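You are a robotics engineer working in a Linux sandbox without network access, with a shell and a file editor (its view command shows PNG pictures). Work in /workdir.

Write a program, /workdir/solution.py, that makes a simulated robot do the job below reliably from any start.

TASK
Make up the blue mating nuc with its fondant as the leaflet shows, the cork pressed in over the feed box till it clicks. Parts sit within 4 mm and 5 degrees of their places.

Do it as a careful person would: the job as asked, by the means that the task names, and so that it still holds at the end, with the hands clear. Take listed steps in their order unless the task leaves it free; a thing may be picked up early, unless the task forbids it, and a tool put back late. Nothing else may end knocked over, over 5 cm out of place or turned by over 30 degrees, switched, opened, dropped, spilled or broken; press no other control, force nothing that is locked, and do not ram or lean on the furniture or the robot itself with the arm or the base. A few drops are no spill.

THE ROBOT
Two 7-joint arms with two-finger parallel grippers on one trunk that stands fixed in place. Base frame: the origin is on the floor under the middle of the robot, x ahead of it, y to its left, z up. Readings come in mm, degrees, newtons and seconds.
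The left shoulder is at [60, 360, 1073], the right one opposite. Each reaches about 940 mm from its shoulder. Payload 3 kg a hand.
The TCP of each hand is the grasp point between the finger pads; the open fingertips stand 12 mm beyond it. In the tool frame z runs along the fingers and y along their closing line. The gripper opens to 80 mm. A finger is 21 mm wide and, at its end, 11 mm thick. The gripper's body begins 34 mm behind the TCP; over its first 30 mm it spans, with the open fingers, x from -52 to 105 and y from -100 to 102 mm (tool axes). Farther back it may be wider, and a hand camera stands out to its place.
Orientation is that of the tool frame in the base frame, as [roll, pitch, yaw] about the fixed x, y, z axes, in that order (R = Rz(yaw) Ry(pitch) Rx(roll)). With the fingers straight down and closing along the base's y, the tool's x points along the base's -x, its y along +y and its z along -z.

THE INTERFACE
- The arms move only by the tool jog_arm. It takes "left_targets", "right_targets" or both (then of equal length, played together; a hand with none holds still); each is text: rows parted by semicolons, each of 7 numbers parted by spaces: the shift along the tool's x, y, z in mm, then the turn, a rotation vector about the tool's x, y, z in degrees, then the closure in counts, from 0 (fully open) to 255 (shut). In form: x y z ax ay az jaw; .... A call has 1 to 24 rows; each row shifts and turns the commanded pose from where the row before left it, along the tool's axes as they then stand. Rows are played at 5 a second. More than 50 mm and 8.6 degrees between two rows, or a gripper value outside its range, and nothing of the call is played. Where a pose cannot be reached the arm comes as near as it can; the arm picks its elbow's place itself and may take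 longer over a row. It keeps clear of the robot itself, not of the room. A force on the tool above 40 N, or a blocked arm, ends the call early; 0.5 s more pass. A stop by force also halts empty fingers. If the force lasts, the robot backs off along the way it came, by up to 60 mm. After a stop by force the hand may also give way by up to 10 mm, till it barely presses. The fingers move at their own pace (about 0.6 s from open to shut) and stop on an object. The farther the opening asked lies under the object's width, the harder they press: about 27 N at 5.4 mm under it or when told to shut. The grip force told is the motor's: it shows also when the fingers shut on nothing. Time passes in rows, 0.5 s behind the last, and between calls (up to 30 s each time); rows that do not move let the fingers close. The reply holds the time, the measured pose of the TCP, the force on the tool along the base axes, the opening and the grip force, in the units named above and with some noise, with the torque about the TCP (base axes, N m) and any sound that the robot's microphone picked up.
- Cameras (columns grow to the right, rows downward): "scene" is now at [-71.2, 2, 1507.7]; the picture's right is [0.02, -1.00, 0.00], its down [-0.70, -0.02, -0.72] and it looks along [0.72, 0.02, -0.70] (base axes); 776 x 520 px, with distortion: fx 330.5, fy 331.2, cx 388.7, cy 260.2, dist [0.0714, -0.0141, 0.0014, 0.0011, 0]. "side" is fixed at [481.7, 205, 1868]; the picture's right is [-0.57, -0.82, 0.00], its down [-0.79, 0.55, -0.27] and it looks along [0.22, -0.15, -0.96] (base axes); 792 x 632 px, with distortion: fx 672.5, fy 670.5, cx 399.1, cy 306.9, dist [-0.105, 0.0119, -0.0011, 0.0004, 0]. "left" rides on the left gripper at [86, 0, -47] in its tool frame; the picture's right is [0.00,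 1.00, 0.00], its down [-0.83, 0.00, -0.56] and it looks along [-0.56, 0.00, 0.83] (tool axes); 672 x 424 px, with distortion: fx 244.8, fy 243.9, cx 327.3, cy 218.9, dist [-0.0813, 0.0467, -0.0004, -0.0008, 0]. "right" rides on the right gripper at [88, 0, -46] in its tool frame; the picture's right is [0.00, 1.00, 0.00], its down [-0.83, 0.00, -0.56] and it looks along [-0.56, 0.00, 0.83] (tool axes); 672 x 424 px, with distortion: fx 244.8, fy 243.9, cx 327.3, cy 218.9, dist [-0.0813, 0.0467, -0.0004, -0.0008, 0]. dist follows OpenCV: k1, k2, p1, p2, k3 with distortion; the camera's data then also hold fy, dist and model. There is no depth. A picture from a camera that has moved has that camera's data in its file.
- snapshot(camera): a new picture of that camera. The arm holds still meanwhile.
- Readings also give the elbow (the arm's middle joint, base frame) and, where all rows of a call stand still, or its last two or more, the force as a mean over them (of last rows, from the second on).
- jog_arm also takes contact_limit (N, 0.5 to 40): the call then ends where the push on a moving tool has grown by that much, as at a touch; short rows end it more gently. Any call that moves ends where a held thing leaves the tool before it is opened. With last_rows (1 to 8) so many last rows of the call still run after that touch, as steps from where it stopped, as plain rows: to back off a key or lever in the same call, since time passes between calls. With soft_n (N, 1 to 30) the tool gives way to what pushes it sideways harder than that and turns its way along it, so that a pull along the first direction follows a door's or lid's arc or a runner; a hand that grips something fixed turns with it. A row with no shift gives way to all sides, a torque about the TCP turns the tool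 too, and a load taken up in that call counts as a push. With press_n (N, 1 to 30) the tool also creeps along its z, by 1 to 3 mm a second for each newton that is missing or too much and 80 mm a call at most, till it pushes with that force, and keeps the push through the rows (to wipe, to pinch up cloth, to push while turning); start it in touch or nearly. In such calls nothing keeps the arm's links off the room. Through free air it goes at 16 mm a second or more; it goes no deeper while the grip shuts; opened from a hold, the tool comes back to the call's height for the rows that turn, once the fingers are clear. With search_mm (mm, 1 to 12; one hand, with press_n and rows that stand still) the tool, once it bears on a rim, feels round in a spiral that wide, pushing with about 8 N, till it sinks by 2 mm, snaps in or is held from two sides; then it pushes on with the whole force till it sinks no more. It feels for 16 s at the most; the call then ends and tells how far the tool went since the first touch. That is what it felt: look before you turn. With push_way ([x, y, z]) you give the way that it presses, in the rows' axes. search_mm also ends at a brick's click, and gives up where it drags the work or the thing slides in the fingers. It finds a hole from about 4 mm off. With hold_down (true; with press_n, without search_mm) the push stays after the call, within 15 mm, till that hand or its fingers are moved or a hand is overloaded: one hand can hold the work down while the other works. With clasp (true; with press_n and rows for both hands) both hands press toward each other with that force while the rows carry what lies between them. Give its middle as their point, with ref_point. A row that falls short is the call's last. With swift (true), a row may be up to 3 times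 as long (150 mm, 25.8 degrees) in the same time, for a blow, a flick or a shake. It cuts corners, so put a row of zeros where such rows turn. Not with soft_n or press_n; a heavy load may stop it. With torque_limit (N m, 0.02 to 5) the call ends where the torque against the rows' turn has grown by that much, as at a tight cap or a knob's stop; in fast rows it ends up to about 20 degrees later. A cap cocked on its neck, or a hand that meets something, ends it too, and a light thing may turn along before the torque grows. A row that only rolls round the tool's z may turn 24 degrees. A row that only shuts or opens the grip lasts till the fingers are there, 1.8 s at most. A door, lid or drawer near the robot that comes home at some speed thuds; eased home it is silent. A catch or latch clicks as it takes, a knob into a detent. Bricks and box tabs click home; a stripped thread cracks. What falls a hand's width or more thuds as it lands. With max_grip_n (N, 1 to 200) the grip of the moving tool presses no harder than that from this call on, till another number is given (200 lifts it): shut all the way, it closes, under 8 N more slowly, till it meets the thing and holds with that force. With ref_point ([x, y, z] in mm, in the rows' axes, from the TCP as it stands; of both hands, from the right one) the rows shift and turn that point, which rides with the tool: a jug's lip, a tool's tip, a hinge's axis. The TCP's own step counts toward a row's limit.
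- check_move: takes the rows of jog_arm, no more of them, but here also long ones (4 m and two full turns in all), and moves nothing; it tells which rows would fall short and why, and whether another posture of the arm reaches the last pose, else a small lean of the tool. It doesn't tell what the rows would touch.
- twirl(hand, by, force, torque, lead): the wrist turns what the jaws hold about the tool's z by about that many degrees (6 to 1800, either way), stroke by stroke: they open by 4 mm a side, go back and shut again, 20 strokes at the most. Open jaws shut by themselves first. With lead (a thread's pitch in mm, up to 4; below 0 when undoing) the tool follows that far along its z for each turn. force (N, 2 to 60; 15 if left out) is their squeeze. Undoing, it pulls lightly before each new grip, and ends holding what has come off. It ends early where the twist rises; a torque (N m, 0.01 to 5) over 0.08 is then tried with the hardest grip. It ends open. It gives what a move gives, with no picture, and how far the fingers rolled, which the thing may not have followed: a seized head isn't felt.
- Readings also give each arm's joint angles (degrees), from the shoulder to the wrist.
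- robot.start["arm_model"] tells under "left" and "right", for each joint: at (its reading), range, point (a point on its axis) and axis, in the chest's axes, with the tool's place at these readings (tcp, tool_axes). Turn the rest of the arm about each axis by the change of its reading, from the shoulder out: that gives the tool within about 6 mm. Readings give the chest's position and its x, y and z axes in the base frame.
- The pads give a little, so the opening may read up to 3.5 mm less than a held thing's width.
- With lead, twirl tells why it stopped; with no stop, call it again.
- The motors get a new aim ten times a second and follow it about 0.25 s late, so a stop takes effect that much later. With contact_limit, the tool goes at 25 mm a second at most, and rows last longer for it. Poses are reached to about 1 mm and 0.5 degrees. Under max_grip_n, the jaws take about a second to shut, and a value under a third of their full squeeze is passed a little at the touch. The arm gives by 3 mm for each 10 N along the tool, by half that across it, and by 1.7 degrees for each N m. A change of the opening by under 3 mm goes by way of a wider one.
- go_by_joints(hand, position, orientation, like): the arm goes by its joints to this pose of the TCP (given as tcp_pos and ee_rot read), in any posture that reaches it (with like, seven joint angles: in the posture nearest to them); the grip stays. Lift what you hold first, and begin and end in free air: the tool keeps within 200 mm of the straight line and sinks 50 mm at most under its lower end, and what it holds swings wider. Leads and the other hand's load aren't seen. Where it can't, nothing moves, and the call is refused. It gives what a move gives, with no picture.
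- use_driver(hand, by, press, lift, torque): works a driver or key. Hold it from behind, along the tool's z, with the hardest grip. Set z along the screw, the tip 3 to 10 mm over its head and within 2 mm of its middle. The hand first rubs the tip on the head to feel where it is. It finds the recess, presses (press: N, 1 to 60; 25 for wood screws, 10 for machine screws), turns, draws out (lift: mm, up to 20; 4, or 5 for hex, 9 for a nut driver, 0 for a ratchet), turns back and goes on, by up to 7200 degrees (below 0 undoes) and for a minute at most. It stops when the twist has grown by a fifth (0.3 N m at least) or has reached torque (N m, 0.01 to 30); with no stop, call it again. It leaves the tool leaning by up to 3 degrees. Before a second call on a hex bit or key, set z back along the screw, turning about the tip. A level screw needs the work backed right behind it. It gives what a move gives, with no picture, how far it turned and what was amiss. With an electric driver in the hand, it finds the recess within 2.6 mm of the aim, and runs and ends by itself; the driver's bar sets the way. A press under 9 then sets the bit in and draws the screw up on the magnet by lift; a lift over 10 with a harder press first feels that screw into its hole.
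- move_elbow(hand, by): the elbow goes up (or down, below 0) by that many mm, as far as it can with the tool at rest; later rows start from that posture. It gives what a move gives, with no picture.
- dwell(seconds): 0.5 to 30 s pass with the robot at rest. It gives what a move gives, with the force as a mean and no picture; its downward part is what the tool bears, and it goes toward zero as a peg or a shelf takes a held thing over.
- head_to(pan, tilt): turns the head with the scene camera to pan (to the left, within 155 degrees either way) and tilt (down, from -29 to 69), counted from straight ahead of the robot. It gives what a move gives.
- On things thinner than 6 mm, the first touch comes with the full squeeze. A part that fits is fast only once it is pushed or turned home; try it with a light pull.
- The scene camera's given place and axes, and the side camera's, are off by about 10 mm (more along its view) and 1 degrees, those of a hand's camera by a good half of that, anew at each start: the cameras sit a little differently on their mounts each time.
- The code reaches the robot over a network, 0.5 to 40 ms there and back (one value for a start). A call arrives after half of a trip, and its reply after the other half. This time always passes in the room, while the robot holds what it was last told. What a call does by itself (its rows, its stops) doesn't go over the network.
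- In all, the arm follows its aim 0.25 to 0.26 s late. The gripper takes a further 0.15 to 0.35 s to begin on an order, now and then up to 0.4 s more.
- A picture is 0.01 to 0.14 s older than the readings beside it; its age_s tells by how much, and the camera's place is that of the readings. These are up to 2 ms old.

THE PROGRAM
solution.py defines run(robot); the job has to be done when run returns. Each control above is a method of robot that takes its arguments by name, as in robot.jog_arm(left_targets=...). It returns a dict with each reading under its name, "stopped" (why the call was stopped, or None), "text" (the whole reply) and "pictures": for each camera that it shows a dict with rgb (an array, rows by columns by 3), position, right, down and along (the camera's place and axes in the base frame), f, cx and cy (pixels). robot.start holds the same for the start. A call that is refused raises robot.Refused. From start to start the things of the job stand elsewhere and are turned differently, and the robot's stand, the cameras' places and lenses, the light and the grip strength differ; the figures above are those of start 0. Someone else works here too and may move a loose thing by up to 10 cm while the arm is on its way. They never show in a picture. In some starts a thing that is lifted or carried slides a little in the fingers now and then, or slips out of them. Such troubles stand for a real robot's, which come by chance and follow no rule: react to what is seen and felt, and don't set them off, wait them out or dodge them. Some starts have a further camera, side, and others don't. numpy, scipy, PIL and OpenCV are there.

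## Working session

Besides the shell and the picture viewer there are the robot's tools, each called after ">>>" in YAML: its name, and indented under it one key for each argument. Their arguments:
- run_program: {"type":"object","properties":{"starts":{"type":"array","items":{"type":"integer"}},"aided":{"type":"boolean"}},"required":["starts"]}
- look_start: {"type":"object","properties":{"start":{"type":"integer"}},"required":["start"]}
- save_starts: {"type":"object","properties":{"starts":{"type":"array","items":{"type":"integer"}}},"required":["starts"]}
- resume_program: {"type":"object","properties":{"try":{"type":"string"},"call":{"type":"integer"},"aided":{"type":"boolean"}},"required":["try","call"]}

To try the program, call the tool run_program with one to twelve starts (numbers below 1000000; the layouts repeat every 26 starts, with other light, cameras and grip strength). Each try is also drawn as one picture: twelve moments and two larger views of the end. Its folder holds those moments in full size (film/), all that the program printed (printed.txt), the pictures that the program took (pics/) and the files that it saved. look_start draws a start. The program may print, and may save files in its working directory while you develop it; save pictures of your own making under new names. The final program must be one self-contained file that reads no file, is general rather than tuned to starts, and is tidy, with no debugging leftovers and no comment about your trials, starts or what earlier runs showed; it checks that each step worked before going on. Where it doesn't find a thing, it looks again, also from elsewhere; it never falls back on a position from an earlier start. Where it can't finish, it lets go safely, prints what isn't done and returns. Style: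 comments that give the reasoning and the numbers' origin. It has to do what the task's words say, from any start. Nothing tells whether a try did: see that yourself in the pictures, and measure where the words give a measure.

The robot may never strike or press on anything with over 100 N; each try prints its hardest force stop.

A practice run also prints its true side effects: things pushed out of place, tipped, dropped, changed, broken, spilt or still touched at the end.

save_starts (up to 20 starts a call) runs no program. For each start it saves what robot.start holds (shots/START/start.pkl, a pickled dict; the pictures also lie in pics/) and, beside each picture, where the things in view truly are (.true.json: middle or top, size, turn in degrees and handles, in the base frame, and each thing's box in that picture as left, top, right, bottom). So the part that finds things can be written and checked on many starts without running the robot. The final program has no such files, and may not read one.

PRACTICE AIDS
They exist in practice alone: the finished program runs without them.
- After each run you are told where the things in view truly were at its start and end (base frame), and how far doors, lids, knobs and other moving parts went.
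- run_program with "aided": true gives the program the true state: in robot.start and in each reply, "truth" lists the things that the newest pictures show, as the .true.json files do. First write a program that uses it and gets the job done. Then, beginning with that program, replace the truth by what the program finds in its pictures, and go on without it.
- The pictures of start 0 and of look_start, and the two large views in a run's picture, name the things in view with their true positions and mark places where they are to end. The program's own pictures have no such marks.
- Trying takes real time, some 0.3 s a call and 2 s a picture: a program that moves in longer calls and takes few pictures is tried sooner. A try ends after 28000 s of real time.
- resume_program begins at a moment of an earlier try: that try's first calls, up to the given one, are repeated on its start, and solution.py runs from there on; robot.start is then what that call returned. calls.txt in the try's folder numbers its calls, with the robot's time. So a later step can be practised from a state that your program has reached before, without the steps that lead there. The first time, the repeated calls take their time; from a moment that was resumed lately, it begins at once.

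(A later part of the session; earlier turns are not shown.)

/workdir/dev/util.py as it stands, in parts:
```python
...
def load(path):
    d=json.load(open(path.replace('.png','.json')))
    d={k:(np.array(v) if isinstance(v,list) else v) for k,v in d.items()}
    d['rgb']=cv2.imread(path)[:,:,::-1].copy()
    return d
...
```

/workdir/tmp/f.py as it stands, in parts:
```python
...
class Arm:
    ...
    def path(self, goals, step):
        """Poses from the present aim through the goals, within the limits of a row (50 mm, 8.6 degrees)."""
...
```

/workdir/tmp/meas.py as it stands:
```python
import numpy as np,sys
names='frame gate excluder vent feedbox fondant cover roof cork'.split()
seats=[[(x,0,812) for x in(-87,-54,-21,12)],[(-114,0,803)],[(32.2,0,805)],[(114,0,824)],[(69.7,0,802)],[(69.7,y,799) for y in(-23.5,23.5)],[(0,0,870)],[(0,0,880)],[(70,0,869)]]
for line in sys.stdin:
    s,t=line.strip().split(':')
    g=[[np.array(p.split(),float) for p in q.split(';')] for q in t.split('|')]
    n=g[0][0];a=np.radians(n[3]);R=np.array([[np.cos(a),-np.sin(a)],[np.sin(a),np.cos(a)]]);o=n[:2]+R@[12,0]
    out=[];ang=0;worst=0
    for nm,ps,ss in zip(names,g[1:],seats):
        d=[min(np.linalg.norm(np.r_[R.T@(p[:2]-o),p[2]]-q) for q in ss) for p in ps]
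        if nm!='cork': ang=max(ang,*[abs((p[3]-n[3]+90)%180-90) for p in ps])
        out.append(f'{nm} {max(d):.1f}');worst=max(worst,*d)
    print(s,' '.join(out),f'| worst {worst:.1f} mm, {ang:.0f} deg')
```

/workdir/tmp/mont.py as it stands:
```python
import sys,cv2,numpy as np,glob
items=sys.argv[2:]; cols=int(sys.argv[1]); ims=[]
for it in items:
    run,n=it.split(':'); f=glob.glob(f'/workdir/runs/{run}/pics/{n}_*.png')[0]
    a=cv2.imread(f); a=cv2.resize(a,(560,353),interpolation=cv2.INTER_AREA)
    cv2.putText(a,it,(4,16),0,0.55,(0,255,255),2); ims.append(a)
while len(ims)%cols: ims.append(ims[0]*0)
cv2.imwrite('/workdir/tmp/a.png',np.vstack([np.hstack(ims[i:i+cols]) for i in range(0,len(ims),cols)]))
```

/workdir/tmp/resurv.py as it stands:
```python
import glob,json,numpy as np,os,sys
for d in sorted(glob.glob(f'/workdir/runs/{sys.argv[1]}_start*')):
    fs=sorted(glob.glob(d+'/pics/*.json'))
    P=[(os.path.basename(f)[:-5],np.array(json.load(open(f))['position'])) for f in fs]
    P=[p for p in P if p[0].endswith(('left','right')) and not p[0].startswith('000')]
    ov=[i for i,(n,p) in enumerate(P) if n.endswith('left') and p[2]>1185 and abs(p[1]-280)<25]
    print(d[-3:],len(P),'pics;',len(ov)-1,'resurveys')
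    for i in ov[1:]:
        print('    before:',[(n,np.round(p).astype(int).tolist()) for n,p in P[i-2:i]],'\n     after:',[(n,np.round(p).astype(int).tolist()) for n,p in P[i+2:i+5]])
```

>>> run_program:
  starts: [289,290,291,292,293,294,295,296,297,298,299,300]

```text
start 289: the program ran to its end; ended at 628 s after 388 calls; force stops 0; side effects: none; picture: runs/055_start289/film.png
truly, at the start (base frame, mm): mating nuc middle [676.0, -74.0, 800.0], turned -94.0 degrees; comb frame middle [642.0, 325.0, 811.0], turned -83.0 degrees; comb frame middle [648.0, 280.0, 811.0], turned -83.0 degrees; comb frame middle [653.0, 236.0, 811.0], turned -83.0 degrees; comb frame middle [659.0, 191.0, 811.0], turned -83.0 degrees; entrance gate middle [837.0, 24.0, 801.0], turned -90.0 degrees; queen excluder middle [836.0, -31.0, 799.0], turned -90.0 degrees; vent screen middle [836.0, -87.0, 780.0], turned -90.0 degrees; feed box middle [629.0, -281.0, 790.0], turned 96.0 degrees; fondant block middle [595.0, -371.0, 783.0], turned -24.0 degrees; fondant block middle [629.0, -546.0, 783.0], turned -45.0 degrees; inner cover middle [843.0, -437.0, 750.0], turned -4.0 degrees; nuc roof middle [829.0, 291.0, 769.0], turned 89.0 degrees; cork middle [605.0, -455.0, 750.0], turned 57.0 degrees; frame stand middle [651.0, 258.0, 796.0], turned -83.0 degrees
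truly, at the end (base frame, mm): mating nuc middle [677.0, -75.0, 800.0], turned -94.0 degrees; comb frame middle [680.0, -33.0, 812.0], turned 86.0 degrees; comb frame middle [679.0, -66.0, 812.0], turned 86.0 degrees; comb frame middle [675.0, -99.0, 812.0], turned -94.0 degrees; comb frame middle [682.0, 1.0, 812.0], turned 86.0 degrees; entrance gate middle [684.0, 27.0, 803.0], turned -94.0 degrees; queen excluder middle [674.0, -118.0, 805.0], turned -94.0 degrees; vent screen middle [669.0, -200.0, 824.0], turned 86.0 degrees; feed box middle [671.0, -155.0, 802.0], turned -95.0 degrees; fondant block middle [648.0, -155.0, 799.0], turned -94.0 degrees; fondant block middle [695.0, -157.0, 799.0], turned 86.0 degrees; inner cover middle [676.0, -86.0, 870.0], turned -94.0 degrees; nuc roof middle [676.0, -86.0, 880.0], turned 86.0 degrees; cork middle [671.0, -156.0, 869.0], turned 173.0 degrees; comb honey pack middle [655.0, 620.0, 749.0], turned -85.0 degrees; brown gift box right inner wall middle [690.0, 753.0, 741.0], turned to -0.0 degrees (shut 90.0, open 0.0)
truly, parts that move: brown gift box right inner wall turns from 90 (shut) to 0 (open) degrees: -0 at the start, -0 to -0 on the way, -0 at the end
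The nuc is made up.

start 290: the program ran to its end; ended at 647 s after 421 calls; force stops 0; side effects: none; picture: runs/055_start290/film.png
truly, at the start (base frame, mm): mating nuc middle [636.0, 104.0, 800.0], turned -87.0 degrees; comb frame middle [634.0, 461.0, 811.0], turned -82.0 degrees; comb frame middle [640.0, 416.0, 811.0], turned -82.0 degrees; comb frame middle [646.0, 372.0, 811.0], turned -82.0 degrees; comb frame middle [652.0, 327.0, 811.0], turned -82.0 degrees; entrance gate middle [813.0, 153.0, 801.0], turned -83.0 degrees; queen excluder middle [819.0, 98.0, 799.0], turned -83.0 degrees; vent screen middle [826.0, 43.0, 780.0], turned -83.0 degrees; feed box middle [693.0, -112.0, 790.0], turned 81.0 degrees; fondant block middle [644.0, -288.0, 783.0], turned -85.0 degrees; fondant block middle [730.0, -208.0, 783.0], turned -39.0 degrees; inner cover middle [902.0, -148.0, 750.0], turned 92.0 degrees; nuc roof middle [875.0, 364.0, 769.0], turned -97.0 degrees; cork middle [752.0, -308.0, 750.0], turned -99.0 degrees; frame stand middle [643.0, 394.0, 796.0], turned -82.0 degrees; slotted block middle [820.0, 96.0, 753.0], turned -83.0 degrees
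truly, at the end (base frame, mm): mating nuc middle [636.0, 104.0, 800.0], turned -87.0 degrees; comb frame middle [636.0, 113.0, 812.0], turned -87.0 degrees; comb frame middle [635.0, 146.0, 812.0], turned 93.0 degrees; comb frame middle [632.0, 179.0, 812.0], turned -87.0 degrees; comb frame middle [638.0, 81.0, 812.0], turned 93.0 degrees; entrance gate middle [630.0, 207.0, 803.0], turned -87.0 degrees; queen excluder middle [637.0, 61.0, 805.0], turned -87.0 degrees; vent screen middle [643.0, -21.0, 824.0], turned -87.0 degrees; feed box middle [641.0, 23.0, 802.0], turned -87.0 degrees; fondant block middle [665.0, 25.0, 799.0], turned -87.0 degrees; fondant block middle [618.0, 22.0, 799.0], turned 93.0 degrees; inner cover middle [637.0, 93.0, 870.0], turned -87.0 degrees; nuc roof middle [635.0, 93.0, 880.0], turned -87.0 degrees; cork middle [640.0, 23.0, 869.0], turned 154.0 degrees; comb honey pack middle [655.0, 770.0, 749.0], turned -85.0 degrees; frame stand middle [643.0, 394.0, 796.0], turned -82.0 degrees
The nuc is made up.

start 291: the program ran to its end; ended at 596 s after 385 calls; force stops 0; side effects: none; picture: runs/055_start291/film.png
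truly, at the start (base frame, mm): mating nuc middle [638.0, -58.0, 800.0], turned -88.0 degrees; comb frame middle [666.0, 276.0, 811.0], turned -95.0 degrees; comb frame middle [662.0, 231.0, 811.0], turned -95.0 degrees; comb frame middle [658.0, 186.0, 811.0], turned -95.0 degrees; comb frame middle [653.0, 142.0, 811.0], turned -95.0 degrees; entrance gate middle [861.0, -9.0, 801.0], turned -81.0 degrees; queen excluder middle [870.0, -64.0, 799.0], turned -81.0 degrees; vent screen middle [879.0, -119.0, 780.0], turned -81.0 degrees; feed box middle [612.0, -350.0, 790.0], turned 173.0 degrees; fondant block middle [702.0, -247.0, 783.0], turned 72.0 degrees; fondant block middle [654.0, -472.0, 783.0], turned -83.0 degrees; inner cover middle [857.0, -339.0, 750.0], turned -91.0 degrees; nuc roof middle [839.0, 194.0, 769.0], turned -92.0 degrees; cork middle [735.0, -419.0, 750.0], turned 38.0 degrees; frame stand middle [660.0, 209.0, 796.0], turned -95.0 degrees
truly, at the end (base frame, mm): mating nuc middle [638.0, -58.0, 800.0], turned -88.0 degrees; comb frame middle [640.0, -82.0, 812.0], turned 92.0 degrees; comb frame middle [637.0, -16.0, 812.0], turned -88.0 degrees; comb frame middle [636.0, 16.0, 812.0], turned -88.0 degrees; comb frame middle [637.0, -50.0, 812.0], turned -88.0 degrees; entrance gate middle [634.0, 44.0, 803.0], turned -88.0 degrees; queen excluder middle [640.0, -101.0, 805.0], turned -87.0 degrees; vent screen middle [644.0, -184.0, 824.0], turned -88.0 degrees; feed box middle [642.0, -138.0, 802.0], turned 92.0 degrees; fondant block middle [618.0, -140.0, 799.0], turned 92.0 degrees; fondant block middle [666.0, -137.0, 799.0], turned 92.0 degrees; inner cover middle [638.0, -70.0, 870.0], turned -87.0 degrees; nuc roof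 middle [640.0, -71.0, 880.0], turned -88.0 degrees; cork middle [642.0, -139.0, 869.0], turned 121.0 degrees; comb honey pack middle [655.0, 620.0, 749.0], turned -85.0 degrees; brown gift box right inner wall middle [690.0, 753.0, 741.0], turned to -0.0 degrees (shut 90.0, open 0.0)
truly, parts that move: brown gift box right inner wall turns from 90 (shut) to 0 (open) degrees: -0 at the start, -0 to -0 on the way, -0 at the end
The nuc is made up.

start 292: the program ran to its end; ended at 775 s after 513 calls; force stops 0; side effects: none; picture: runs/055_start292/film.png
truly, at the start (base frame, mm): mating nuc middle [632.0, -59.0, 800.0], turned -91.0 degrees; comb frame middle [621.0, 301.0, 811.0], turned -81.0 degrees; comb frame middle [629.0, 257.0, 811.0], turned -81.0 degrees; comb frame middle [636.0, 212.0, 811.0], turned -81.0 degrees; comb frame middle [643.0, 168.0, 811.0], turned -81.0 degrees; entrance gate middle [805.0, -34.0, 801.0], turned -87.0 degrees; queen excluder middle [807.0, -89.0, 799.0], turned -87.0 degrees; vent screen middle [810.0, -145.0, 780.0], turned -87.0 degrees; feed box middle [658.0, -256.0, 790.0], turned -76.0 degrees; fondant block middle [557.0, -288.0, 783.0], turned 89.0 degrees; fondant block middle [709.0, -356.0, 783.0], turned -147.0 degrees; inner cover middle [851.0, -429.0, 750.0], turned 90.0 degrees; nuc roof middle [889.0, 169.0, 769.0], turned 81.0 degrees; cork middle [623.0, -491.0, 750.0], turned 117.0 degrees; frame stand middle [632.0, 235.0, 796.0], turned -81.0 degrees; slotted block middle [807.0, -91.0, 753.0], turned -87.0 degrees
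truly, at the end (base frame, mm): mating nuc middle [633.0, -59.0, 800.0], turned -91.0 degrees; comb frame middle [633.0, -51.0, 812.0], turned 89.0 degrees; comb frame middle [634.0, -82.0, 812.0], turned 89.0 degrees; comb frame middle [634.0, -17.0, 812.0], turned 90.0 degrees; comb frame middle [635.0, 16.0, 812.0], turned 89.0 degrees; entrance gate middle [635.0, 43.0, 803.0], turned -91.0 degrees; queen excluder middle [633.0, -103.0, 805.0], turned 89.0 degrees; vent screen middle [632.0, -185.0, 824.0], turned -91.0 degrees; feed box middle [632.0, -140.0, 802.0], turned -90.0 degrees; fondant block middle [656.0, -140.0, 799.0], turned 90.0 degrees; fondant block middle [608.0, -141.0, 799.0], turned -91.0 degrees; inner cover middle [632.0, -72.0, 870.0], turned -91.0 degrees; nuc roof middle [633.0, -72.0, 880.0], turned 89.0 degrees; cork middle [631.0, -142.0, 869.0], turned 16.0 degrees; comb honey pack middle [655.0, 620.0, 749.0], turned -85.0 degrees; brown gift box right inner wall middle [690.0, 753.0, 741.0], turned to -0.0 degrees (shut 90.0, open 0.0)
truly, parts that move: brown gift box right inner wall turns from 90 (shut) to 0 (open) degrees: -0 at the start, -0 to -0 on the way, -0 at the end
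The nuc is made up.

start 293: the program ran to its end; ended at 605 s after 382 calls; force stops 0; side effects: none; picture: runs/055_start293/film.png
truly, at the start (base frame, mm): mating nuc middle [654.0, 39.0, 800.0], turned -92.0 degrees; comb frame middle [668.0, 424.0, 811.0], turned -92.0 degrees; comb frame middle [667.0, 379.0, 811.0], turned -92.0 degrees; comb frame middle [665.0, 334.0, 811.0], turned -92.0 degrees; comb frame middle [663.0, 289.0, 811.0], turned -92.0 degrees; entrance gate middle [834.0, 33.0, 801.0], turned -71.0 degrees; queen excluder middle [852.0, -20.0, 799.0], turned -71.0 degrees; vent screen middle [871.0, -72.0, 780.0], turned -71.0 degrees; feed box middle [628.0, -155.0, 790.0], turned -87.0 degrees; fondant block middle [667.0, -250.0, 783.0], turned -162.0 degrees; fondant block middle [650.0, -325.0, 783.0], turned -70.0 degrees; inner cover middle [839.0, -295.0, 750.0], turned -110.0 degrees; nuc roof middle [855.0, 308.0, 769.0], turned -92.0 degrees; cork middle [632.0, -399.0, 750.0], turned 81.0 degrees; frame stand middle [666.0, 356.0, 796.0], turned -92.0 degrees; slotted block middle [853.0, -21.0, 753.0], turned -71.0 degrees
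truly, at the end (base frame, mm): mating nuc middle [654.0, 39.0, 800.0], turned -93.0 degrees; comb frame middle [656.0, 81.0, 812.0], turned -93.0 degrees; comb frame middle [658.0, 113.0, 812.0], turned -92.0 degrees; comb frame middle [655.0, 48.0, 812.0], turned 88.0 degrees; comb frame middle [653.0, 15.0, 812.0], turned -93.0 degrees; entrance gate middle [659.0, 140.0, 803.0], turned 87.0 degrees; queen excluder middle [652.0, -5.0, 805.0], turned -92.0 degrees; vent screen middle [649.0, -87.0, 824.0], turned -93.0 degrees; feed box middle [651.0, -43.0, 802.0], turned -93.0 degrees; fondant block middle [628.0, -41.0, 799.0], turned -92.0 degrees; fondant block middle [675.0, -42.0, 799.0], turned 87.0 degrees; inner cover middle [653.0, 27.0, 870.0], turned -93.0 degrees; nuc roof middle [654.0, 28.0, 880.0], turned -93.0 degrees; cork middle [650.0, -43.0, 869.0], turned -32.0 degrees; comb honey pack middle [655.0, 720.0, 749.0], turned -85.0 degrees; brown gift box right inner wall middle [690.0, 853.0, 741.0], turned to -0.0 degrees (shut 90.0, open 0.0)
truly, parts that move: brown gift box right inner wall turns from 90 (shut) to 0 (open) degrees: -0 at the start, -0 to -0 on the way, -0 at the end
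The nuc is made up.

start 294: the program ran to its end; ended at 626 s after 366 calls; force stops 0; side effects: none; picture: runs/055_start294/film.png
truly, at the start (base frame, mm): mating nuc middle [658.0, -172.0, 800.0], turned -79.0 degrees; comb frame middle [641.0, 170.0, 811.0], turned -88.0 degrees; comb frame middle [643.0, 125.0, 811.0], turned -88.0 degrees; comb frame middle [644.0, 80.0, 811.0], turned -88.0 degrees; comb frame middle [646.0, 35.0, 811.0], turned -88.0 degrees; entrance gate middle [830.0, -86.0, 801.0], turned -84.0 degrees; queen excluder middle [836.0, -141.0, 799.0], turned -84.0 degrees; vent screen middle [842.0, -196.0, 780.0], turned -84.0 degrees; feed box middle [614.0, -469.0, 790.0], turned 171.0 degrees; fondant block middle [895.0, -285.0, 783.0], turned 68.0 degrees; fondant block middle [597.0, -591.0, 783.0], turned 140.0 degrees; inner cover middle [920.0, -483.0, 750.0], turned 12.0 degrees; nuc roof middle [831.0, 195.0, 769.0], turned 84.0 degrees; cork middle [726.0, -429.0, 750.0], turned 175.0 degrees; frame stand middle [643.0, 103.0, 796.0], turned -88.0 degrees; slotted block middle [836.0, -143.0, 753.0], turned -84.0 degrees
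truly, at the end (base frame, mm): mating nuc middle [658.0, -172.0, 800.0], turned -79.0 degrees; comb frame middle [644.0, -98.0, 812.0], turned -79.0 degrees; comb frame middle [650.0, -130.0, 812.0], turned 101.0 degrees; comb frame middle [656.0, -163.0, 812.0], turned 101.0 degrees; comb frame middle [662.0, -196.0, 812.0], turned 101.0 degrees; entrance gate middle [639.0, -72.0, 803.0], turned -79.0 degrees; queen excluder middle [668.0, -215.0, 805.0], turned 101.0 degrees; vent screen middle [682.0, -296.0, 824.0], turned 101.0 degrees; feed box middle [674.0, -253.0, 802.0], turned 101.0 degrees; fondant block middle [698.0, -248.0, 799.0], turned 100.0 degrees; fondant block middle [650.0, -256.0, 799.0], turned -79.0 degrees; inner cover middle [661.0, -183.0, 870.0], turned -79.0 degrees; nuc roof middle [661.0, -183.0, 880.0], turned 101.0 degrees; cork middle [674.0, -252.0, 869.0], turned 55.0 degrees; brown gift box right front ear middle [612.0, 724.0, 741.0], turned to -0.0 degrees (shut 90.0, open 0.0); brown gift box right inner wall middle [690.0, 653.0, 741.0], turned to -0.0 degrees (shut 90.0, open 0.0)
truly, parts that move: brown gift box right front ear turns from 90 (shut) to 0 (open) degrees: -0 at the start, -0 to -0 on the way, -0 at the end; brown gift box right inner wall turns from 90 (shut) to 0 (open) degrees: -0 at the start, -0 to -0 on the way, -0 at the end
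The nuc is made up.

start 295: the program ran to its end; ended at 644 s after 404 calls; force stops 0; side effects: none; picture: runs/055_start295/film.png
truly, at the start (base frame, mm): mating nuc middle [660.0, 92.0, 800.0], turned -90.0 degrees; comb frame middle [648.0, 413.0, 811.0], turned -96.0 degrees; comb frame middle [643.0, 369.0, 811.0], turned -96.0 degrees; comb frame middle [637.0, 324.0, 811.0], turned -96.0 degrees; comb frame middle [632.0, 279.0, 811.0], turned -96.0 degrees; entrance gate middle [808.0, 146.0, 801.0], turned -82.0 degrees; queen excluder middle [816.0, 91.0, 799.0], turned -82.0 degrees; vent screen middle [823.0, 36.0, 780.0], turned -82.0 degrees; feed box middle [622.0, -142.0, 790.0], turned 166.0 degrees; fondant block middle [629.0, -271.0, 783.0], turned -22.0 degrees; fondant block middle [706.0, -185.0, 783.0], turned 88.0 degrees; inner cover middle [845.0, -176.0, 750.0], turned -87.0 degrees; nuc roof middle [847.0, 338.0, 769.0], turned -98.0 degrees; cork middle [554.0, 28.0, 750.0], turned -87.0 degrees; frame stand middle [640.0, 346.0, 796.0], turned -96.0 degrees; slotted block middle [816.0, 89.0, 753.0], turned -82.0 degrees
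truly, at the end (base frame, mm): mating nuc middle [660.0, 92.0, 800.0], turned -90.0 degrees; comb frame middle [661.0, 167.0, 812.0], turned 90.0 degrees; comb frame middle [661.0, 134.0, 812.0], turned 90.0 degrees; comb frame middle [660.0, 101.0, 812.0], turned -90.0 degrees; comb frame middle [661.0, 68.0, 812.0], turned 90.0 degrees; entrance gate middle [660.0, 195.0, 803.0], turned -90.0 degrees; queen excluder middle [660.0, 47.0, 805.0], turned 90.0 degrees; vent screen middle [661.0, -34.0, 824.0], turned -90.0 degrees; feed box middle [660.0, 10.0, 802.0], turned 90.0 degrees; fondant block middle [636.0, 10.0, 799.0], turned 90.0 degrees; fondant block middle [683.0, 11.0, 799.0], turned 90.0 degrees; inner cover middle [660.0, 79.0, 870.0], turned -90.0 degrees; nuc roof middle [662.0, 79.0, 880.0], turned -90.0 degrees; cork middle [660.0, 9.0, 869.0], turned 124.0 degrees; comb honey pack middle [655.0, 770.0, 749.0], turned -85.0 degrees; brown gift box right inner wall middle [690.0, 903.0, 741.0], turned to -0.0 degrees (shut 90.0, open 0.0)
truly, parts that move: brown gift box right inner wall turns from 90 (shut) to 0 (open) degrees: -0 at the start, -0 to -0 on the way, -0 at the end
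The nuc is made up.

start 296: the program ran to its end; ended at 592 s after 368 calls; force stops 0; side effects: none; picture: runs/055_start296/film.png
truly, at the start (base frame, mm): mating nuc middle [655.0, 115.0, 800.0], turned -93.0 degrees; comb frame middle [661.0, 439.0, 811.0], turned -96.0 degrees; comb frame middle [656.0, 394.0, 811.0], turned -96.0 degrees; comb frame middle [651.0, 350.0, 811.0], turned -96.0 degrees; comb frame middle [647.0, 305.0, 811.0], turned -96.0 degrees; entrance gate middle [832.0, 116.0, 801.0], turned -65.0 degrees; queen excluder middle [855.0, 66.0, 799.0], turned -65.0 degrees; vent screen middle [879.0, 16.0, 780.0], turned -65.0 degrees; feed box middle [634.0, -163.0, 790.0], turned -89.0 degrees; fondant block middle [768.0, -366.0, 783.0], turned 121.0 degrees; fondant block middle [591.0, -379.0, 783.0], turned 17.0 degrees; inner cover middle [814.0, -190.0, 750.0], turned -89.0 degrees; nuc roof middle [847.0, 344.0, 769.0], turned -89.0 degrees; cork middle [636.0, -305.0, 750.0], turned 47.0 degrees; frame stand middle [654.0, 372.0, 796.0], turned -96.0 degrees; slotted block middle [856.0, 64.0, 753.0], turned -65.0 degrees
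truly, at the end (base frame, mm): mating nuc middle [655.0, 115.0, 800.0], turned -93.0 degrees; comb frame middle [657.0, 157.0, 812.0], turned 87.0 degrees; comb frame middle [659.0, 191.0, 812.0], turned -93.0 degrees; comb frame middle [654.0, 92.0, 812.0], turned -93.0 degrees; comb frame middle [655.0, 125.0, 812.0], turned 87.0 degrees; entrance gate middle [660.0, 217.0, 803.0], turned 87.0 degrees; queen excluder middle [652.0, 72.0, 805.0], turned -93.0 degrees; vent screen middle [648.0, -11.0, 824.0], turned -93.0 degrees; feed box middle [651.0, 34.0, 802.0], turned 87.0 degrees; fondant block middle [674.0, 34.0, 799.0], turned -93.0 degrees; fondant block middle [628.0, 37.0, 799.0], turned 86.0 degrees; inner cover middle [654.0, 103.0, 870.0], turned -93.0 degrees; nuc roof middle [654.0, 104.0, 880.0], turned -93.0 degrees; cork middle [651.0, 33.0, 869.0], turned 114.0 degrees; comb honey pack middle [655.0, 770.0, 749.0], turned -85.0 degrees; frame stand middle [654.0, 372.0, 796.0], turned -96.0 degrees
The nuc is made up.

start 297: the program ran to its end; ended at 627 s after 408 calls; force stops 0; side effects: none; picture: runs/055_start297/film.png
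truly, at the start (base frame, mm): mating nuc middle [629.0, -67.0, 800.0], turned -88.0 degrees; comb frame middle [630.0, 281.0, 811.0], turned -82.0 degrees; comb frame middle [636.0, 236.0, 811.0], turned -82.0 degrees; comb frame middle [643.0, 192.0, 811.0], turned -82.0 degrees; comb frame middle [649.0, 147.0, 811.0], turned -82.0 degrees; entrance gate middle [800.0, -45.0, 801.0], turned -95.0 degrees; queen excluder middle [795.0, -100.0, 799.0], turned -95.0 degrees; vent screen middle [790.0, -155.0, 780.0], turned -95.0 degrees; feed box middle [649.0, -268.0, 790.0], turned -91.0 degrees; fondant block middle [680.0, -360.0, 783.0], turned -28.0 degrees; fondant block middle [571.0, -414.0, 783.0], turned 118.0 degrees; inner cover middle [860.0, -398.0, 750.0], turned 62.0 degrees; nuc roof middle [833.0, 233.0, 769.0], turned -90.0 degrees; cork middle [667.0, -456.0, 750.0], turned 127.0 degrees; frame stand middle [640.0, 214.0, 796.0], turned -82.0 degrees; slotted block middle [795.0, -102.0, 753.0], turned -95.0 degrees
truly, at the end (base frame, mm): mating nuc middle [630.0, -67.0, 800.0], turned -88.0 degrees; comb frame middle [630.0, -58.0, 812.0], turned 92.0 degrees; comb frame middle [630.0, -91.0, 812.0], turned 92.0 degrees; comb frame middle [628.0, -25.0, 812.0], turned 92.0 degrees; comb frame middle [628.0, 9.0, 812.0], turned 92.0 degrees; entrance gate middle [627.0, 35.0, 803.0], turned -88.0 degrees; queen excluder middle [631.0, -111.0, 805.0], turned -88.0 degrees; vent screen middle [634.0, -193.0, 824.0], turned 92.0 degrees; feed box middle [633.0, -148.0, 802.0], turned -88.0 degrees; fondant block middle [655.0, -147.0, 799.0], turned 92.0 degrees; fondant block middle [609.0, -150.0, 799.0], turned -88.0 degrees; inner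 cover middle [630.0, -79.0, 870.0], turned -88.0 degrees; nuc roof middle [631.0, -79.0, 880.0], turned -88.0 degrees; cork middle [633.0, -149.0, 869.0], turned 168.0 degrees; comb honey pack middle [655.0, 620.0, 749.0], turned -85.0 degrees; brown gift box right inner wall middle [690.0, 753.0, 741.0], turned to -0.0 degrees (shut 90.0, open 0.0)
truly, parts that move: brown gift box right inner wall turns from 90 (shut) to 0 (open) degrees: -0 at the start, -0 to -0 on the way, -0 at the end
The nuc is made up.

start 298: the program ran to its end; ended at 614 s after 395 calls; force stops 0; side effects: none; picture: runs/055_start298/film.png
truly, at the start (base frame, mm): mating nuc middle [641.0, 37.0, 800.0], turned -88.0 degrees; comb frame middle [640.0, 366.0, 811.0], turned -87.0 degrees; comb frame middle [643.0, 321.0, 811.0], turned -87.0 degrees; comb frame middle [645.0, 276.0, 811.0], turned -87.0 degrees; comb frame middle [648.0, 231.0, 811.0], turned -87.0 degrees; entrance gate middle [789.0, 95.0, 801.0], turned -84.0 degrees; queen excluder middle [795.0, 40.0, 799.0], turned -84.0 degrees; vent screen middle [800.0, -16.0, 780.0], turned -84.0 degrees; feed box middle [643.0, -172.0, 790.0], turned 77.0 degrees; fondant block middle [623.0, -383.0, 783.0], turned 81.0 degrees; fondant block middle [751.0, -261.0, 783.0], turned 71.0 degrees; inner cover middle [883.0, -213.0, 750.0], turned -93.0 degrees; nuc roof middle [862.0, 323.0, 769.0], turned -92.0 degrees; cork middle [760.0, -132.0, 750.0], turned 39.0 degrees; frame stand middle [644.0, 298.0, 796.0], turned -87.0 degrees; slotted block middle [795.0, 38.0, 753.0], turned -84.0 degrees
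truly, at the end (base frame, mm): mating nuc middle [641.0, 36.0, 800.0], turned -87.0 degrees; comb frame middle [638.0, 112.0, 812.0], turned -87.0 degrees; comb frame middle [640.0, 46.0, 812.0], turned -87.0 degrees; comb frame middle [643.0, 12.0, 812.0], turned 93.0 degrees; comb frame middle [638.0, 78.0, 812.0], turned 92.0 degrees; entrance gate middle [636.0, 139.0, 803.0], turned 93.0 degrees; queen excluder middle [644.0, -8.0, 805.0], turned -87.0 degrees; vent screen middle [647.0, -90.0, 824.0], turned -87.0 degrees; feed box middle [645.0, -45.0, 802.0], turned -88.0 degrees; fondant block middle [669.0, -44.0, 799.0], turned 93.0 degrees; fondant block middle [622.0, -46.0, 799.0], turned 92.0 degrees; inner cover middle [641.0, 24.0, 870.0], turned -88.0 degrees; nuc roof middle [642.0, 23.0, 880.0], turned -87.0 degrees; cork middle [644.0, -46.0, 869.0], turned -28.0 degrees; comb honey pack middle [655.0, 720.0, 749.0], turned -85.0 degrees; brown gift box right inner wall middle [690.0, 853.0, 741.0], turned to -0.0 degrees (shut 90.0, open 0.0)
truly, parts that move: brown gift box right inner wall turns from 90 (shut) to 0 (open) degrees: -0 at the start, -0 to -0 on the way, -0 at the end
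The nuc is made up.

start 299: the program ran to its end; ended at 570 s after 349 calls; force stops 0; side effects: none; picture: runs/055_start299/film.png
truly, at the start (base frame, mm): mating nuc middle [659.0, 56.0, 800.0], turned -87.0 degrees; comb frame middle [625.0, 372.0, 811.0], turned -87.0 degrees; comb frame middle [628.0, 327.0, 811.0], turned -87.0 degrees; comb frame middle [630.0, 282.0, 811.0], turned -87.0 degrees; comb frame middle [633.0, 237.0, 811.0], turned -87.0 degrees; entrance gate middle [816.0, 82.0, 801.0], turned -95.0 degrees; queen excluder middle [812.0, 27.0, 799.0], turned -95.0 degrees; vent screen middle [807.0, -28.0, 780.0], turned -95.0 degrees; feed box middle [608.0, -164.0, 790.0], turned 31.0 degrees; fondant block middle [630.0, -345.0, 783.0], turned -16.0 degrees; fondant block middle [714.0, -228.0, 783.0], turned -63.0 degrees; inner cover middle [863.0, -238.0, 750.0], turned -102.0 degrees; nuc roof middle [852.0, 292.0, 769.0], turned -95.0 degrees; cork middle [730.0, -355.0, 750.0], turned 75.0 degrees; frame stand middle [629.0, 305.0, 796.0], turned -87.0 degrees; slotted block middle [811.0, 25.0, 753.0], turned -95.0 degrees
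truly, at the end (base frame, mm): mating nuc middle [659.0, 57.0, 800.0], turned -87.0 degrees; comb frame middle [655.0, 131.0, 812.0], turned -87.0 degrees; comb frame middle [659.0, 65.0, 812.0], turned -87.0 degrees; comb frame middle [657.0, 99.0, 812.0], turned 93.0 degrees; comb frame middle [660.0, 33.0, 812.0], turned 93.0 degrees; entrance gate middle [654.0, 158.0, 803.0], turned -87.0 degrees; queen excluder middle [662.0, 12.0, 805.0], turned -87.0 degrees; vent screen middle [666.0, -69.0, 824.0], turned 93.0 degrees; feed box middle [663.0, -25.0, 802.0], turned 93.0 degrees; fondant block middle [686.0, -23.0, 799.0], turned 93.0 degrees; fondant block middle [639.0, -26.0, 799.0], turned 93.0 degrees; inner cover middle [659.0, 45.0, 870.0], turned -87.0 degrees; nuc roof middle [659.0, 45.0, 880.0], turned -87.0 degrees; cork middle [663.0, -25.0, 869.0], turned -31.0 degrees; comb honey pack middle [655.0, 720.0, 749.0], turned -85.0 degrees; brown gift box right inner wall middle [690.0, 853.0, 741.0], turned to -0.0 degrees (shut 90.0, open 0.0)
truly, parts that move: brown gift box right inner wall turns from 90 (shut) to 0 (open) degrees: -0 at the start, -0 to -0 on the way, -0 at the end
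The nuc is made up.

start 300: the program ran to its end; ended at 706 s after 444 calls; force stops 0; side effects: none; picture: runs/055_start300/film.png
truly, at the start (base frame, mm): mating nuc middle [633.0, -73.0, 800.0], turned -89.0 degrees; comb frame middle [644.0, 283.0, 811.0], turned -97.0 degrees; comb frame middle [639.0, 238.0, 811.0], turned -97.0 degrees; comb frame middle [634.0, 194.0, 811.0], turned -97.0 degrees; comb frame middle [629.0, 149.0, 811.0], turned -97.0 degrees; entrance gate middle [845.0, -27.0, 801.0], turned -113.0 degrees; queen excluder middle [823.0, -78.0, 799.0], turned -113.0 degrees; vent screen middle [802.0, -130.0, 780.0], turned -113.0 degrees; feed box middle [609.0, -301.0, 790.0], turned -140.0 degrees; fondant block middle [570.0, -512.0, 783.0], turned 13.0 degrees; fondant block middle [778.0, -526.0, 783.0], turned 157.0 degrees; inner cover middle [833.0, -330.0, 750.0], turned -94.0 degrees; nuc roof middle [846.0, 315.0, 769.0], turned 76.0 degrees; cork middle [644.0, -476.0, 750.0], turned 81.0 degrees; frame stand middle [637.0, 216.0, 796.0], turned -97.0 degrees; slotted block middle [822.0, -80.0, 753.0], turned -113.0 degrees
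truly, at the end (base frame, mm): mating nuc middle [633.0, -72.0, 800.0], turned -88.0 degrees; comb frame middle [633.0, -63.0, 812.0], turned -89.0 degrees; comb frame middle [634.0, -97.0, 812.0], turned 91.0 degrees; comb frame middle [632.0, 3.0, 812.0], turned 92.0 degrees; comb frame middle [632.0, -30.0, 812.0], turned 92.0 degrees; entrance gate middle [630.0, 30.0, 803.0], turned -89.0 degrees; queen excluder middle [635.0, -116.0, 805.0], turned -88.0 degrees; vent screen middle [637.0, -198.0, 824.0], turned -89.0 degrees; feed box middle [636.0, -154.0, 802.0], turned -88.0 degrees; fondant block middle [611.0, -156.0, 799.0], turned 91.0 degrees; fondant block middle [660.0, -153.0, 799.0], turned -88.0 degrees; inner cover middle [634.0, -86.0, 870.0], turned -89.0 degrees; nuc roof middle [633.0, -85.0, 880.0], turned 92.0 degrees; comb honey pack middle [655.0, 620.0, 749.0], turned -85.0 degrees; brown gift box right inner wall middle [690.0, 753.0, 741.0], turned to -0.0 degrees (shut 90.0, open 0.0); brown gift box right wall top middle [690.0, 784.0, 741.0], turned to -0.0 degrees (shut 90.0, open 0.0)
truly, parts that move: brown gift box right inner wall turns from 90 (shut) to 0 (open) degrees: -0 at the start, -0 to -0 on the way, -0 at the end; brown gift box right wall top turns from 90 (shut) to 0 (open) degrees: -0 at the start, -0 to -0 on the way, -0 at the end
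The nuc is made up.
```

```bash
cd /workdir && python3 tmp/meas.py <<'EOF'
289:677 -75 800 -94|680 -33 812 86;679 -66 812 86;675 -99 812 -94;682 1 812 86|684 27 803 -94|674 -118 805 -94|669 -200 824 86|671 -155 802 -95|648 -155 799 -94;695 -157 799 86|676 -86 870 -94|676 -86 880 86|671 -156 869 0
290:636 104 800 -87|636 113 812 -87;635 146 812 93;632 179 812 -87;638 81 812 93|630 207 803 -87|637 61 805 -87|643 -21 824 -87|641 23 802 -87|665 25 799 -87;618 22 799 93|637 93 870 -87|635 93 880 -87|640 23 869 0
291:638 -58 800 -88|640 -82 812 92;637 -16 812 -88;636 16 812 -88;637 -50 812 -88|634 44 803 -88|640 -101 805 -87|644 -184 824 -88|642 -138 802 92|618 -140 799 92;666 -137 799 92|638 -70 870 -87|640 -71 880 -88|642 -139 869 0
292:633 -59 800 -91|633 -51 812 89;634 -82 812 89;634 -17 812 90;635 16 812 89|635 43 803 -91|633 -103 805 89|632 -185 824 -91|632 -140 802 -90|656 -140 799 90;608 -141 799 -91|632 -72 870 -91|633 -72 880 89|631 -142 869 0
293:654 39 800 -93|656 81 812 -93;658 113 812 -92;655 48 812 88;653 15 812 -93|659 140 803 87|652 -5 805 -92|649 -87 824 -93|651 -43 802 -93|628 -41 799 -92;675 -42 799 87|653 27 870 -93|654 28 880 -93|650 -43 869 0
294:658 -172 800 -79|644 -98 812 -79;650 -130 812 101;656 -163 812 101;662 -196 812 101|639 -72 803 -79|668 -215 805 101|682 -296 824 101|674 -253 802 101|698 -248 799 100;650 -256 799 -79|661 -183 870 -79|661 -183 880 101|674 -252 869 0
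295:660 92 800 -90|661 167 812 90;661 134 812 90;660 101 812 -90;661 68 812 90|660 195 803 -90|660 47 805 90|661 -34 824 -90|660 10 802 90|636 10 799 90;683 11 799 90|660 79 870 -90|662 79 880 -90|660 9 869 0
296:655 115 800 -93|657 157 812 87;659 191 812 -93;654 92 812 -93;655 125 812 87|660 217 803 87|652 72 805 -93|648 -11 824 -93|651 34 802 87|674 34 799 -93;628 37 799 86|654 103 870 -93|654 104 880 -93|651 33 869 0
297:630 -67 800 -88|630 -58 812 92;630 -91 812 92;628 -25 812 92;628 9 812 92|627 35 803 -88|631 -111 805 -88|634 -193 824 92|633 -148 802 -88|655 -147 799 92;609 -150 799 -88|630 -79 870 -88|631 -79 880 -88|633 -149 869 0
298:641 36 800 -87|638 112 812 -87;640 46 812 -87;643 12 812 93;638 78 812 92|636 139 803 93|644 -8 805 -87|647 -90 824 -87|645 -45 802 -88|669 -44 799 93;622 -46 799 92|641 24 870 -88|642 23 880 -87|644 -46 869 0
299:659 57 800 -87|655 131 812 -87;659 65 812 -87;657 99 812 93;660 33 812 93|654 158 803 -87|662 12 805 -87|666 -69 824 93|663 -25 802 93|686 -23 799 93;639 -26 799 93|659 45 870 -87|659 45 880 -87|663 -25 869 0
300:633 -72 800 -88|633 -63 812 -89;634 -97 812 91;632 3 812 92;632 -30 812 92|630 30 803 -89|635 -116 805 -88|637 -198 824 -89|636 -154 802 -88|611 -156 799 91;660 -153 799 -88|634 -86 870 -89|633 -85 880 92
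EOF
python3 tmp/resurv.py 055; ls runs/055_start300/pics/*.png | tail -14 | xargs -n1 basename | tr '\n' ' '
```

```text
289 frame 1.4 gate 0.3 excluder 1.1 vent 1.1 feedbox 1.5 fondant 1.2 cover 1.0 roof 1.0 cork 0.8 | worst 1.5 mm, 1 deg
290 frame 1.2 gate 1.3 excluder 1.7 vent 0.9 feedbox 0.9 fondant 1.9 cover 1.1 roof 1.9 cork 0.9 | worst 1.9 mm, 0 deg
291 frame 1.2 gate 0.4 excluder 1.3 vent 1.6 feedbox 2.0 fondant 2.5 cover 0.4 roof 1.9 cork 1.5 | worst 2.5 mm, 1 deg
292 frame 1.7 gate 0.2 excluder 0.8 vent 1.2 feedbox 0.8 fondant 1.4 cover 1.3 roof 1.0 cork 1.2 | worst 1.7 mm, 1 deg
293 frame 0.9 gate 0.9 excluder 0.3 vent 1.6 feedbox 1.3 fondant 2.6 cover 0.4 roof 1.2 cork 0.3 | worst 2.6 mm, 1 deg
294 frame 0.8 gate 0.5 excluder 1.6 vent 0.3 feedbox 0.9 fondant 1.4 cover 1.1 roof 1.1 cork 0.6 | worst 1.6 mm, 1 deg
295 frame 1.0 gate 1.0 excluder 0.8 vent 1.0 feedbox 0.3 fondant 0.9 cover 1.0 roof 2.2 cork 1.0 | worst 2.2 mm, 0 deg
296 frame 1.1 gate 0.4 excluder 1.3 vent 0.4 feedbox 0.6 fondant 2.5 cover 0.4 roof 1.1 cork 0.3 | worst 2.5 mm, 1 deg
297 frame 1.2 gate 0.6 excluder 0.6 vent 0.4 feedbox 0.7 fondant 1.6 cover 0.4 roof 0.6 cork 0.1 | worst 1.6 mm, 0 deg
298 frame 1.4 gate 1.2 excluder 0.7 vent 0.6 feedbox 0.6 fondant 0.8 cover 0.6 roof 1.1 cork 1.3 | worst 1.4 mm, 1 deg
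299 frame 1.1 gate 0.9 excluder 1.1 vent 0.4 feedbox 0.5 fondant 0.8 cover 0.6 roof 0.6 cork 0.3 | worst 1.1 mm, 0 deg
300 frame 1.6 gate 0.6 excluder 0.5 vent 0.4 feedbox 0.4 fondant 2.1 cover 2.1 roof 1.1 | worst 2.1 mm, 1 deg
289 111 pics; 1 resurveys
    before: [('385_left', [831, 385, 1003]), ('387_left', [830, 385, 873])] 
     after: [('397_right', [714, -86, 1040]), ('399_right', [676, -166, 1042]), ('401_right', [598, -86, 1042])]
290 110 pics; 0 resurveys
291 104 pics; 0 resurveys
292 142 pics; 2 resurveys
    before: [('437_left', [918, 161, 1027]), ('440_left', [919, 163, 895])] 
     after: [('454_right', [670, -71, 1042]), ('456_right', [633, -150, 1043]), ('459_right', [555, -71, 1044])]
    before: [('492_left', [904, 218, 1020]), ('494_left', [902, 218, 890])] 
     after: [('510_right', [669, -70, 1039]), ('512_right', [635, -151, 1044]), ('514_right', [554, -70, 1041])]
293 102 pics; 0 resurveys
294 100 pics; 0 resurveys
295 113 pics; 2 resurveys
    before: [('337_right', [783, -266, 965]), ('339_right', [782, -265, 855])] 
     after: [('345_right', [756, -350, 954]), ('347_left', [701, 280, 1201]), ('349_right', [700, -281, 1200])]
    before: [('343_right', [695, -280, 1204]), ('345_right', [756, -350, 954])] 
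     after: [('352_right', [757, -350, 970]), ('354_right', [757, -351, 858]), ('362_right', [592, -2, 957])]
296 102 pics; 0 resurveys
297 104 pics; 0 resurveys
298 102 pics; 0 resurveys
299 100 pics; 0 resurveys
300 119 pics; 2 resurveys
    before: [('137_right', [663, -368, 1035]), ('140_right', [664, -368, 926])] 
     after: [('148_right', [622, -294, 1035]), ('150_right', [624, -296, 926]), ('158_right', [550, -156, 1021])]
    before: [('399_right', [636, -558, 982]), ('401_right', [637, -562, 853])] 
     after: [('415_right', [683, -458, 1042]), ('417_right', [633, -529, 1043]), ('420_right', [570, -438, 1043])]
433_right.png 434_left.png 441_right.png 442_left.png 456_right.png 457_left.png 458_right.png 459_left.png 461_left.png 463_left.png 474_left.png 475_right.png 487_left.png 488_right.png 
```

```bash
cd /workdir && python3 - <<'EOF'
import glob,json,os,numpy as np
for r,a,b in (('289',380,440),('292',430,560),('295',330,365),('300',130,152),('300',395,490)):
    print(r,' '.join('%s%s'%(os.path.basename(f)[:5],np.round(json.load(open(f))['position']).astype(int).tolist()).replace(' ','') for f in sorted(glob.glob(f'runs/055_start{r}/pics/*.json')) if a<=int(os.path.basename(f)[:3])<=b))
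EOF
```

```text
Traceback (most recent call last):
  File "<stdin>", line 3, in <module>
  File "<stdin>", line 3, in <genexpr>
AttributeError: 'tuple' object has no attribute 'replace'
```

```bash
cd /workdir && python3 - <<'EOF'
import glob,json,os,numpy as np
for r,a,b in (('289',380,440),('292',430,560),('295',330,365),('300',130,152),('300',395,490)):
    print(r,' '.join(os.path.basename(f)[:5]+str(np.round(json.load(open(f))['position']).astype(int).tolist()).replace(' ','') for f in sorted(glob.glob(f'runs/055_start{r}/pics/*.json')) if a<=int(os.path.basename(f)[:3])<=b))
EOF
```

```text
289 380_r[742,-204,986] 381_l[692,143,975] 382_r[742,-204,986] 383_l[692,143,975] 385_l[831,385,1003] 387_l[830,385,873] 391_l[697,281,1197] 393_r[698,-281,1200] 397_r[714,-86,1040] 399_r[676,-166,1042] 401_r[598,-86,1042] 402_r[598,-86,1042] 403_l[620,747,1104] 404_r[598,-86,1042] 405_l[620,747,1104] 407_l[848,330,1012] 409_l[852,330,880] 418_l[684,2,996] 419_r[655,-375,989] 429_l[682,6,1006] 430_r[655,-375,989]
292 434_r[697,-158,989] 435_l[636,217,979] 437_l[918,161,1027] 440_l[919,163,895] 449_l[694,281,1198] 451_r[700,-282,1203] 454_r[670,-71,1042] 456_r[633,-150,1043] 459_r[555,-71,1044] 461_r[696,-158,986] 463_r[696,-156,974] 470_r[696,-158,988] 471_l[640,219,978] 474_l[567,15,982] 476_l[568,13,971] 485_l[566,15,986] 486_r[627,-362,977] 487_l[566,14,986] 488_r[627,-362,977] 489_l[566,14,986] 490_r[627,-362,977] 492_l[904,218,1020] 494_l[902,218,890] 504_l[699,280,1198] 506_r[698,-280,1200] 510_r[669,-70,1039] 512_r[635,-151,1044] 514_r[554,-70,1041] 516_r[697,-156,983] 518_r[697,-155,973] 527_r[697,-159,988] 528_l[633,218,982] 529_r[697,-159,988] 530_l[633,218,982] 531_r[697,-158,988] 532_l[633,218,982] 534_l[847,253,1015] 536_l[849,255,881] 545_l[632,13,1002] 546_r[628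,-357,984] 558_l[635,12,1010] 559_r[628,-357,984]
295 334_l[744,170,979] 335_r[659,-123,1002] 337_r[783,-266,965] 339_r[782,-265,855] 341_l[699,284,1198] 343_r[695,-280,1204] 345_r[756,-350,954] 347_l[701,280,1201] 349_r[700,-281,1200] 352_r[757,-350,970] 354_r[757,-351,858] 362_r[592,-2,957] 363_l[663,367,960]
300 134_r[650,-115,1000] 135_l[628,182,1015] 137_r[663,-368,1035] 140_r[664,-368,926] 142_l[698,279,1200] 144_r[701,-280,1200] 148_r[622,-294,1035] 150_r[624,-296,926]
300 396_r[703,-168,989] 397_l[624,204,978] 399_r[636,-558,982] 401_r[637,-562,853] 410_l[697,277,1202] 412_r[701,-282,1201] 415_r[683,-458,1042] 417_r[633,-529,1043] 420_r[570,-438,1043] 422_r[622,-535,985] 424_r[622,-534,853] 433_r[550,-158,956] 434_l[630,135,973] 441_r[551,-158,989] 442_l[631,135,973] 456_r[550,-158,1002] 457_l[628,137,978] 458_r[550,-158,1002] 459_l[628,137,978] 461_l[866,392,1023] 463_l[866,394,891] 474_l[633,-4,1007] 475_r[639,-372,983] 487_l[630,-3,1016] 488_r[639,-372,983]
```

```bash
cd /workdir && python3 tmp/mont.py 3 055_start289:380 055_start289:387 055_start289:391 055_start292:440 055_start292:449 055_start292:504 055_start300:401 055_start300:412 055_start300:458 055_start295:339 055_start295:343 055_start300:140
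```

```text
(no output)
```

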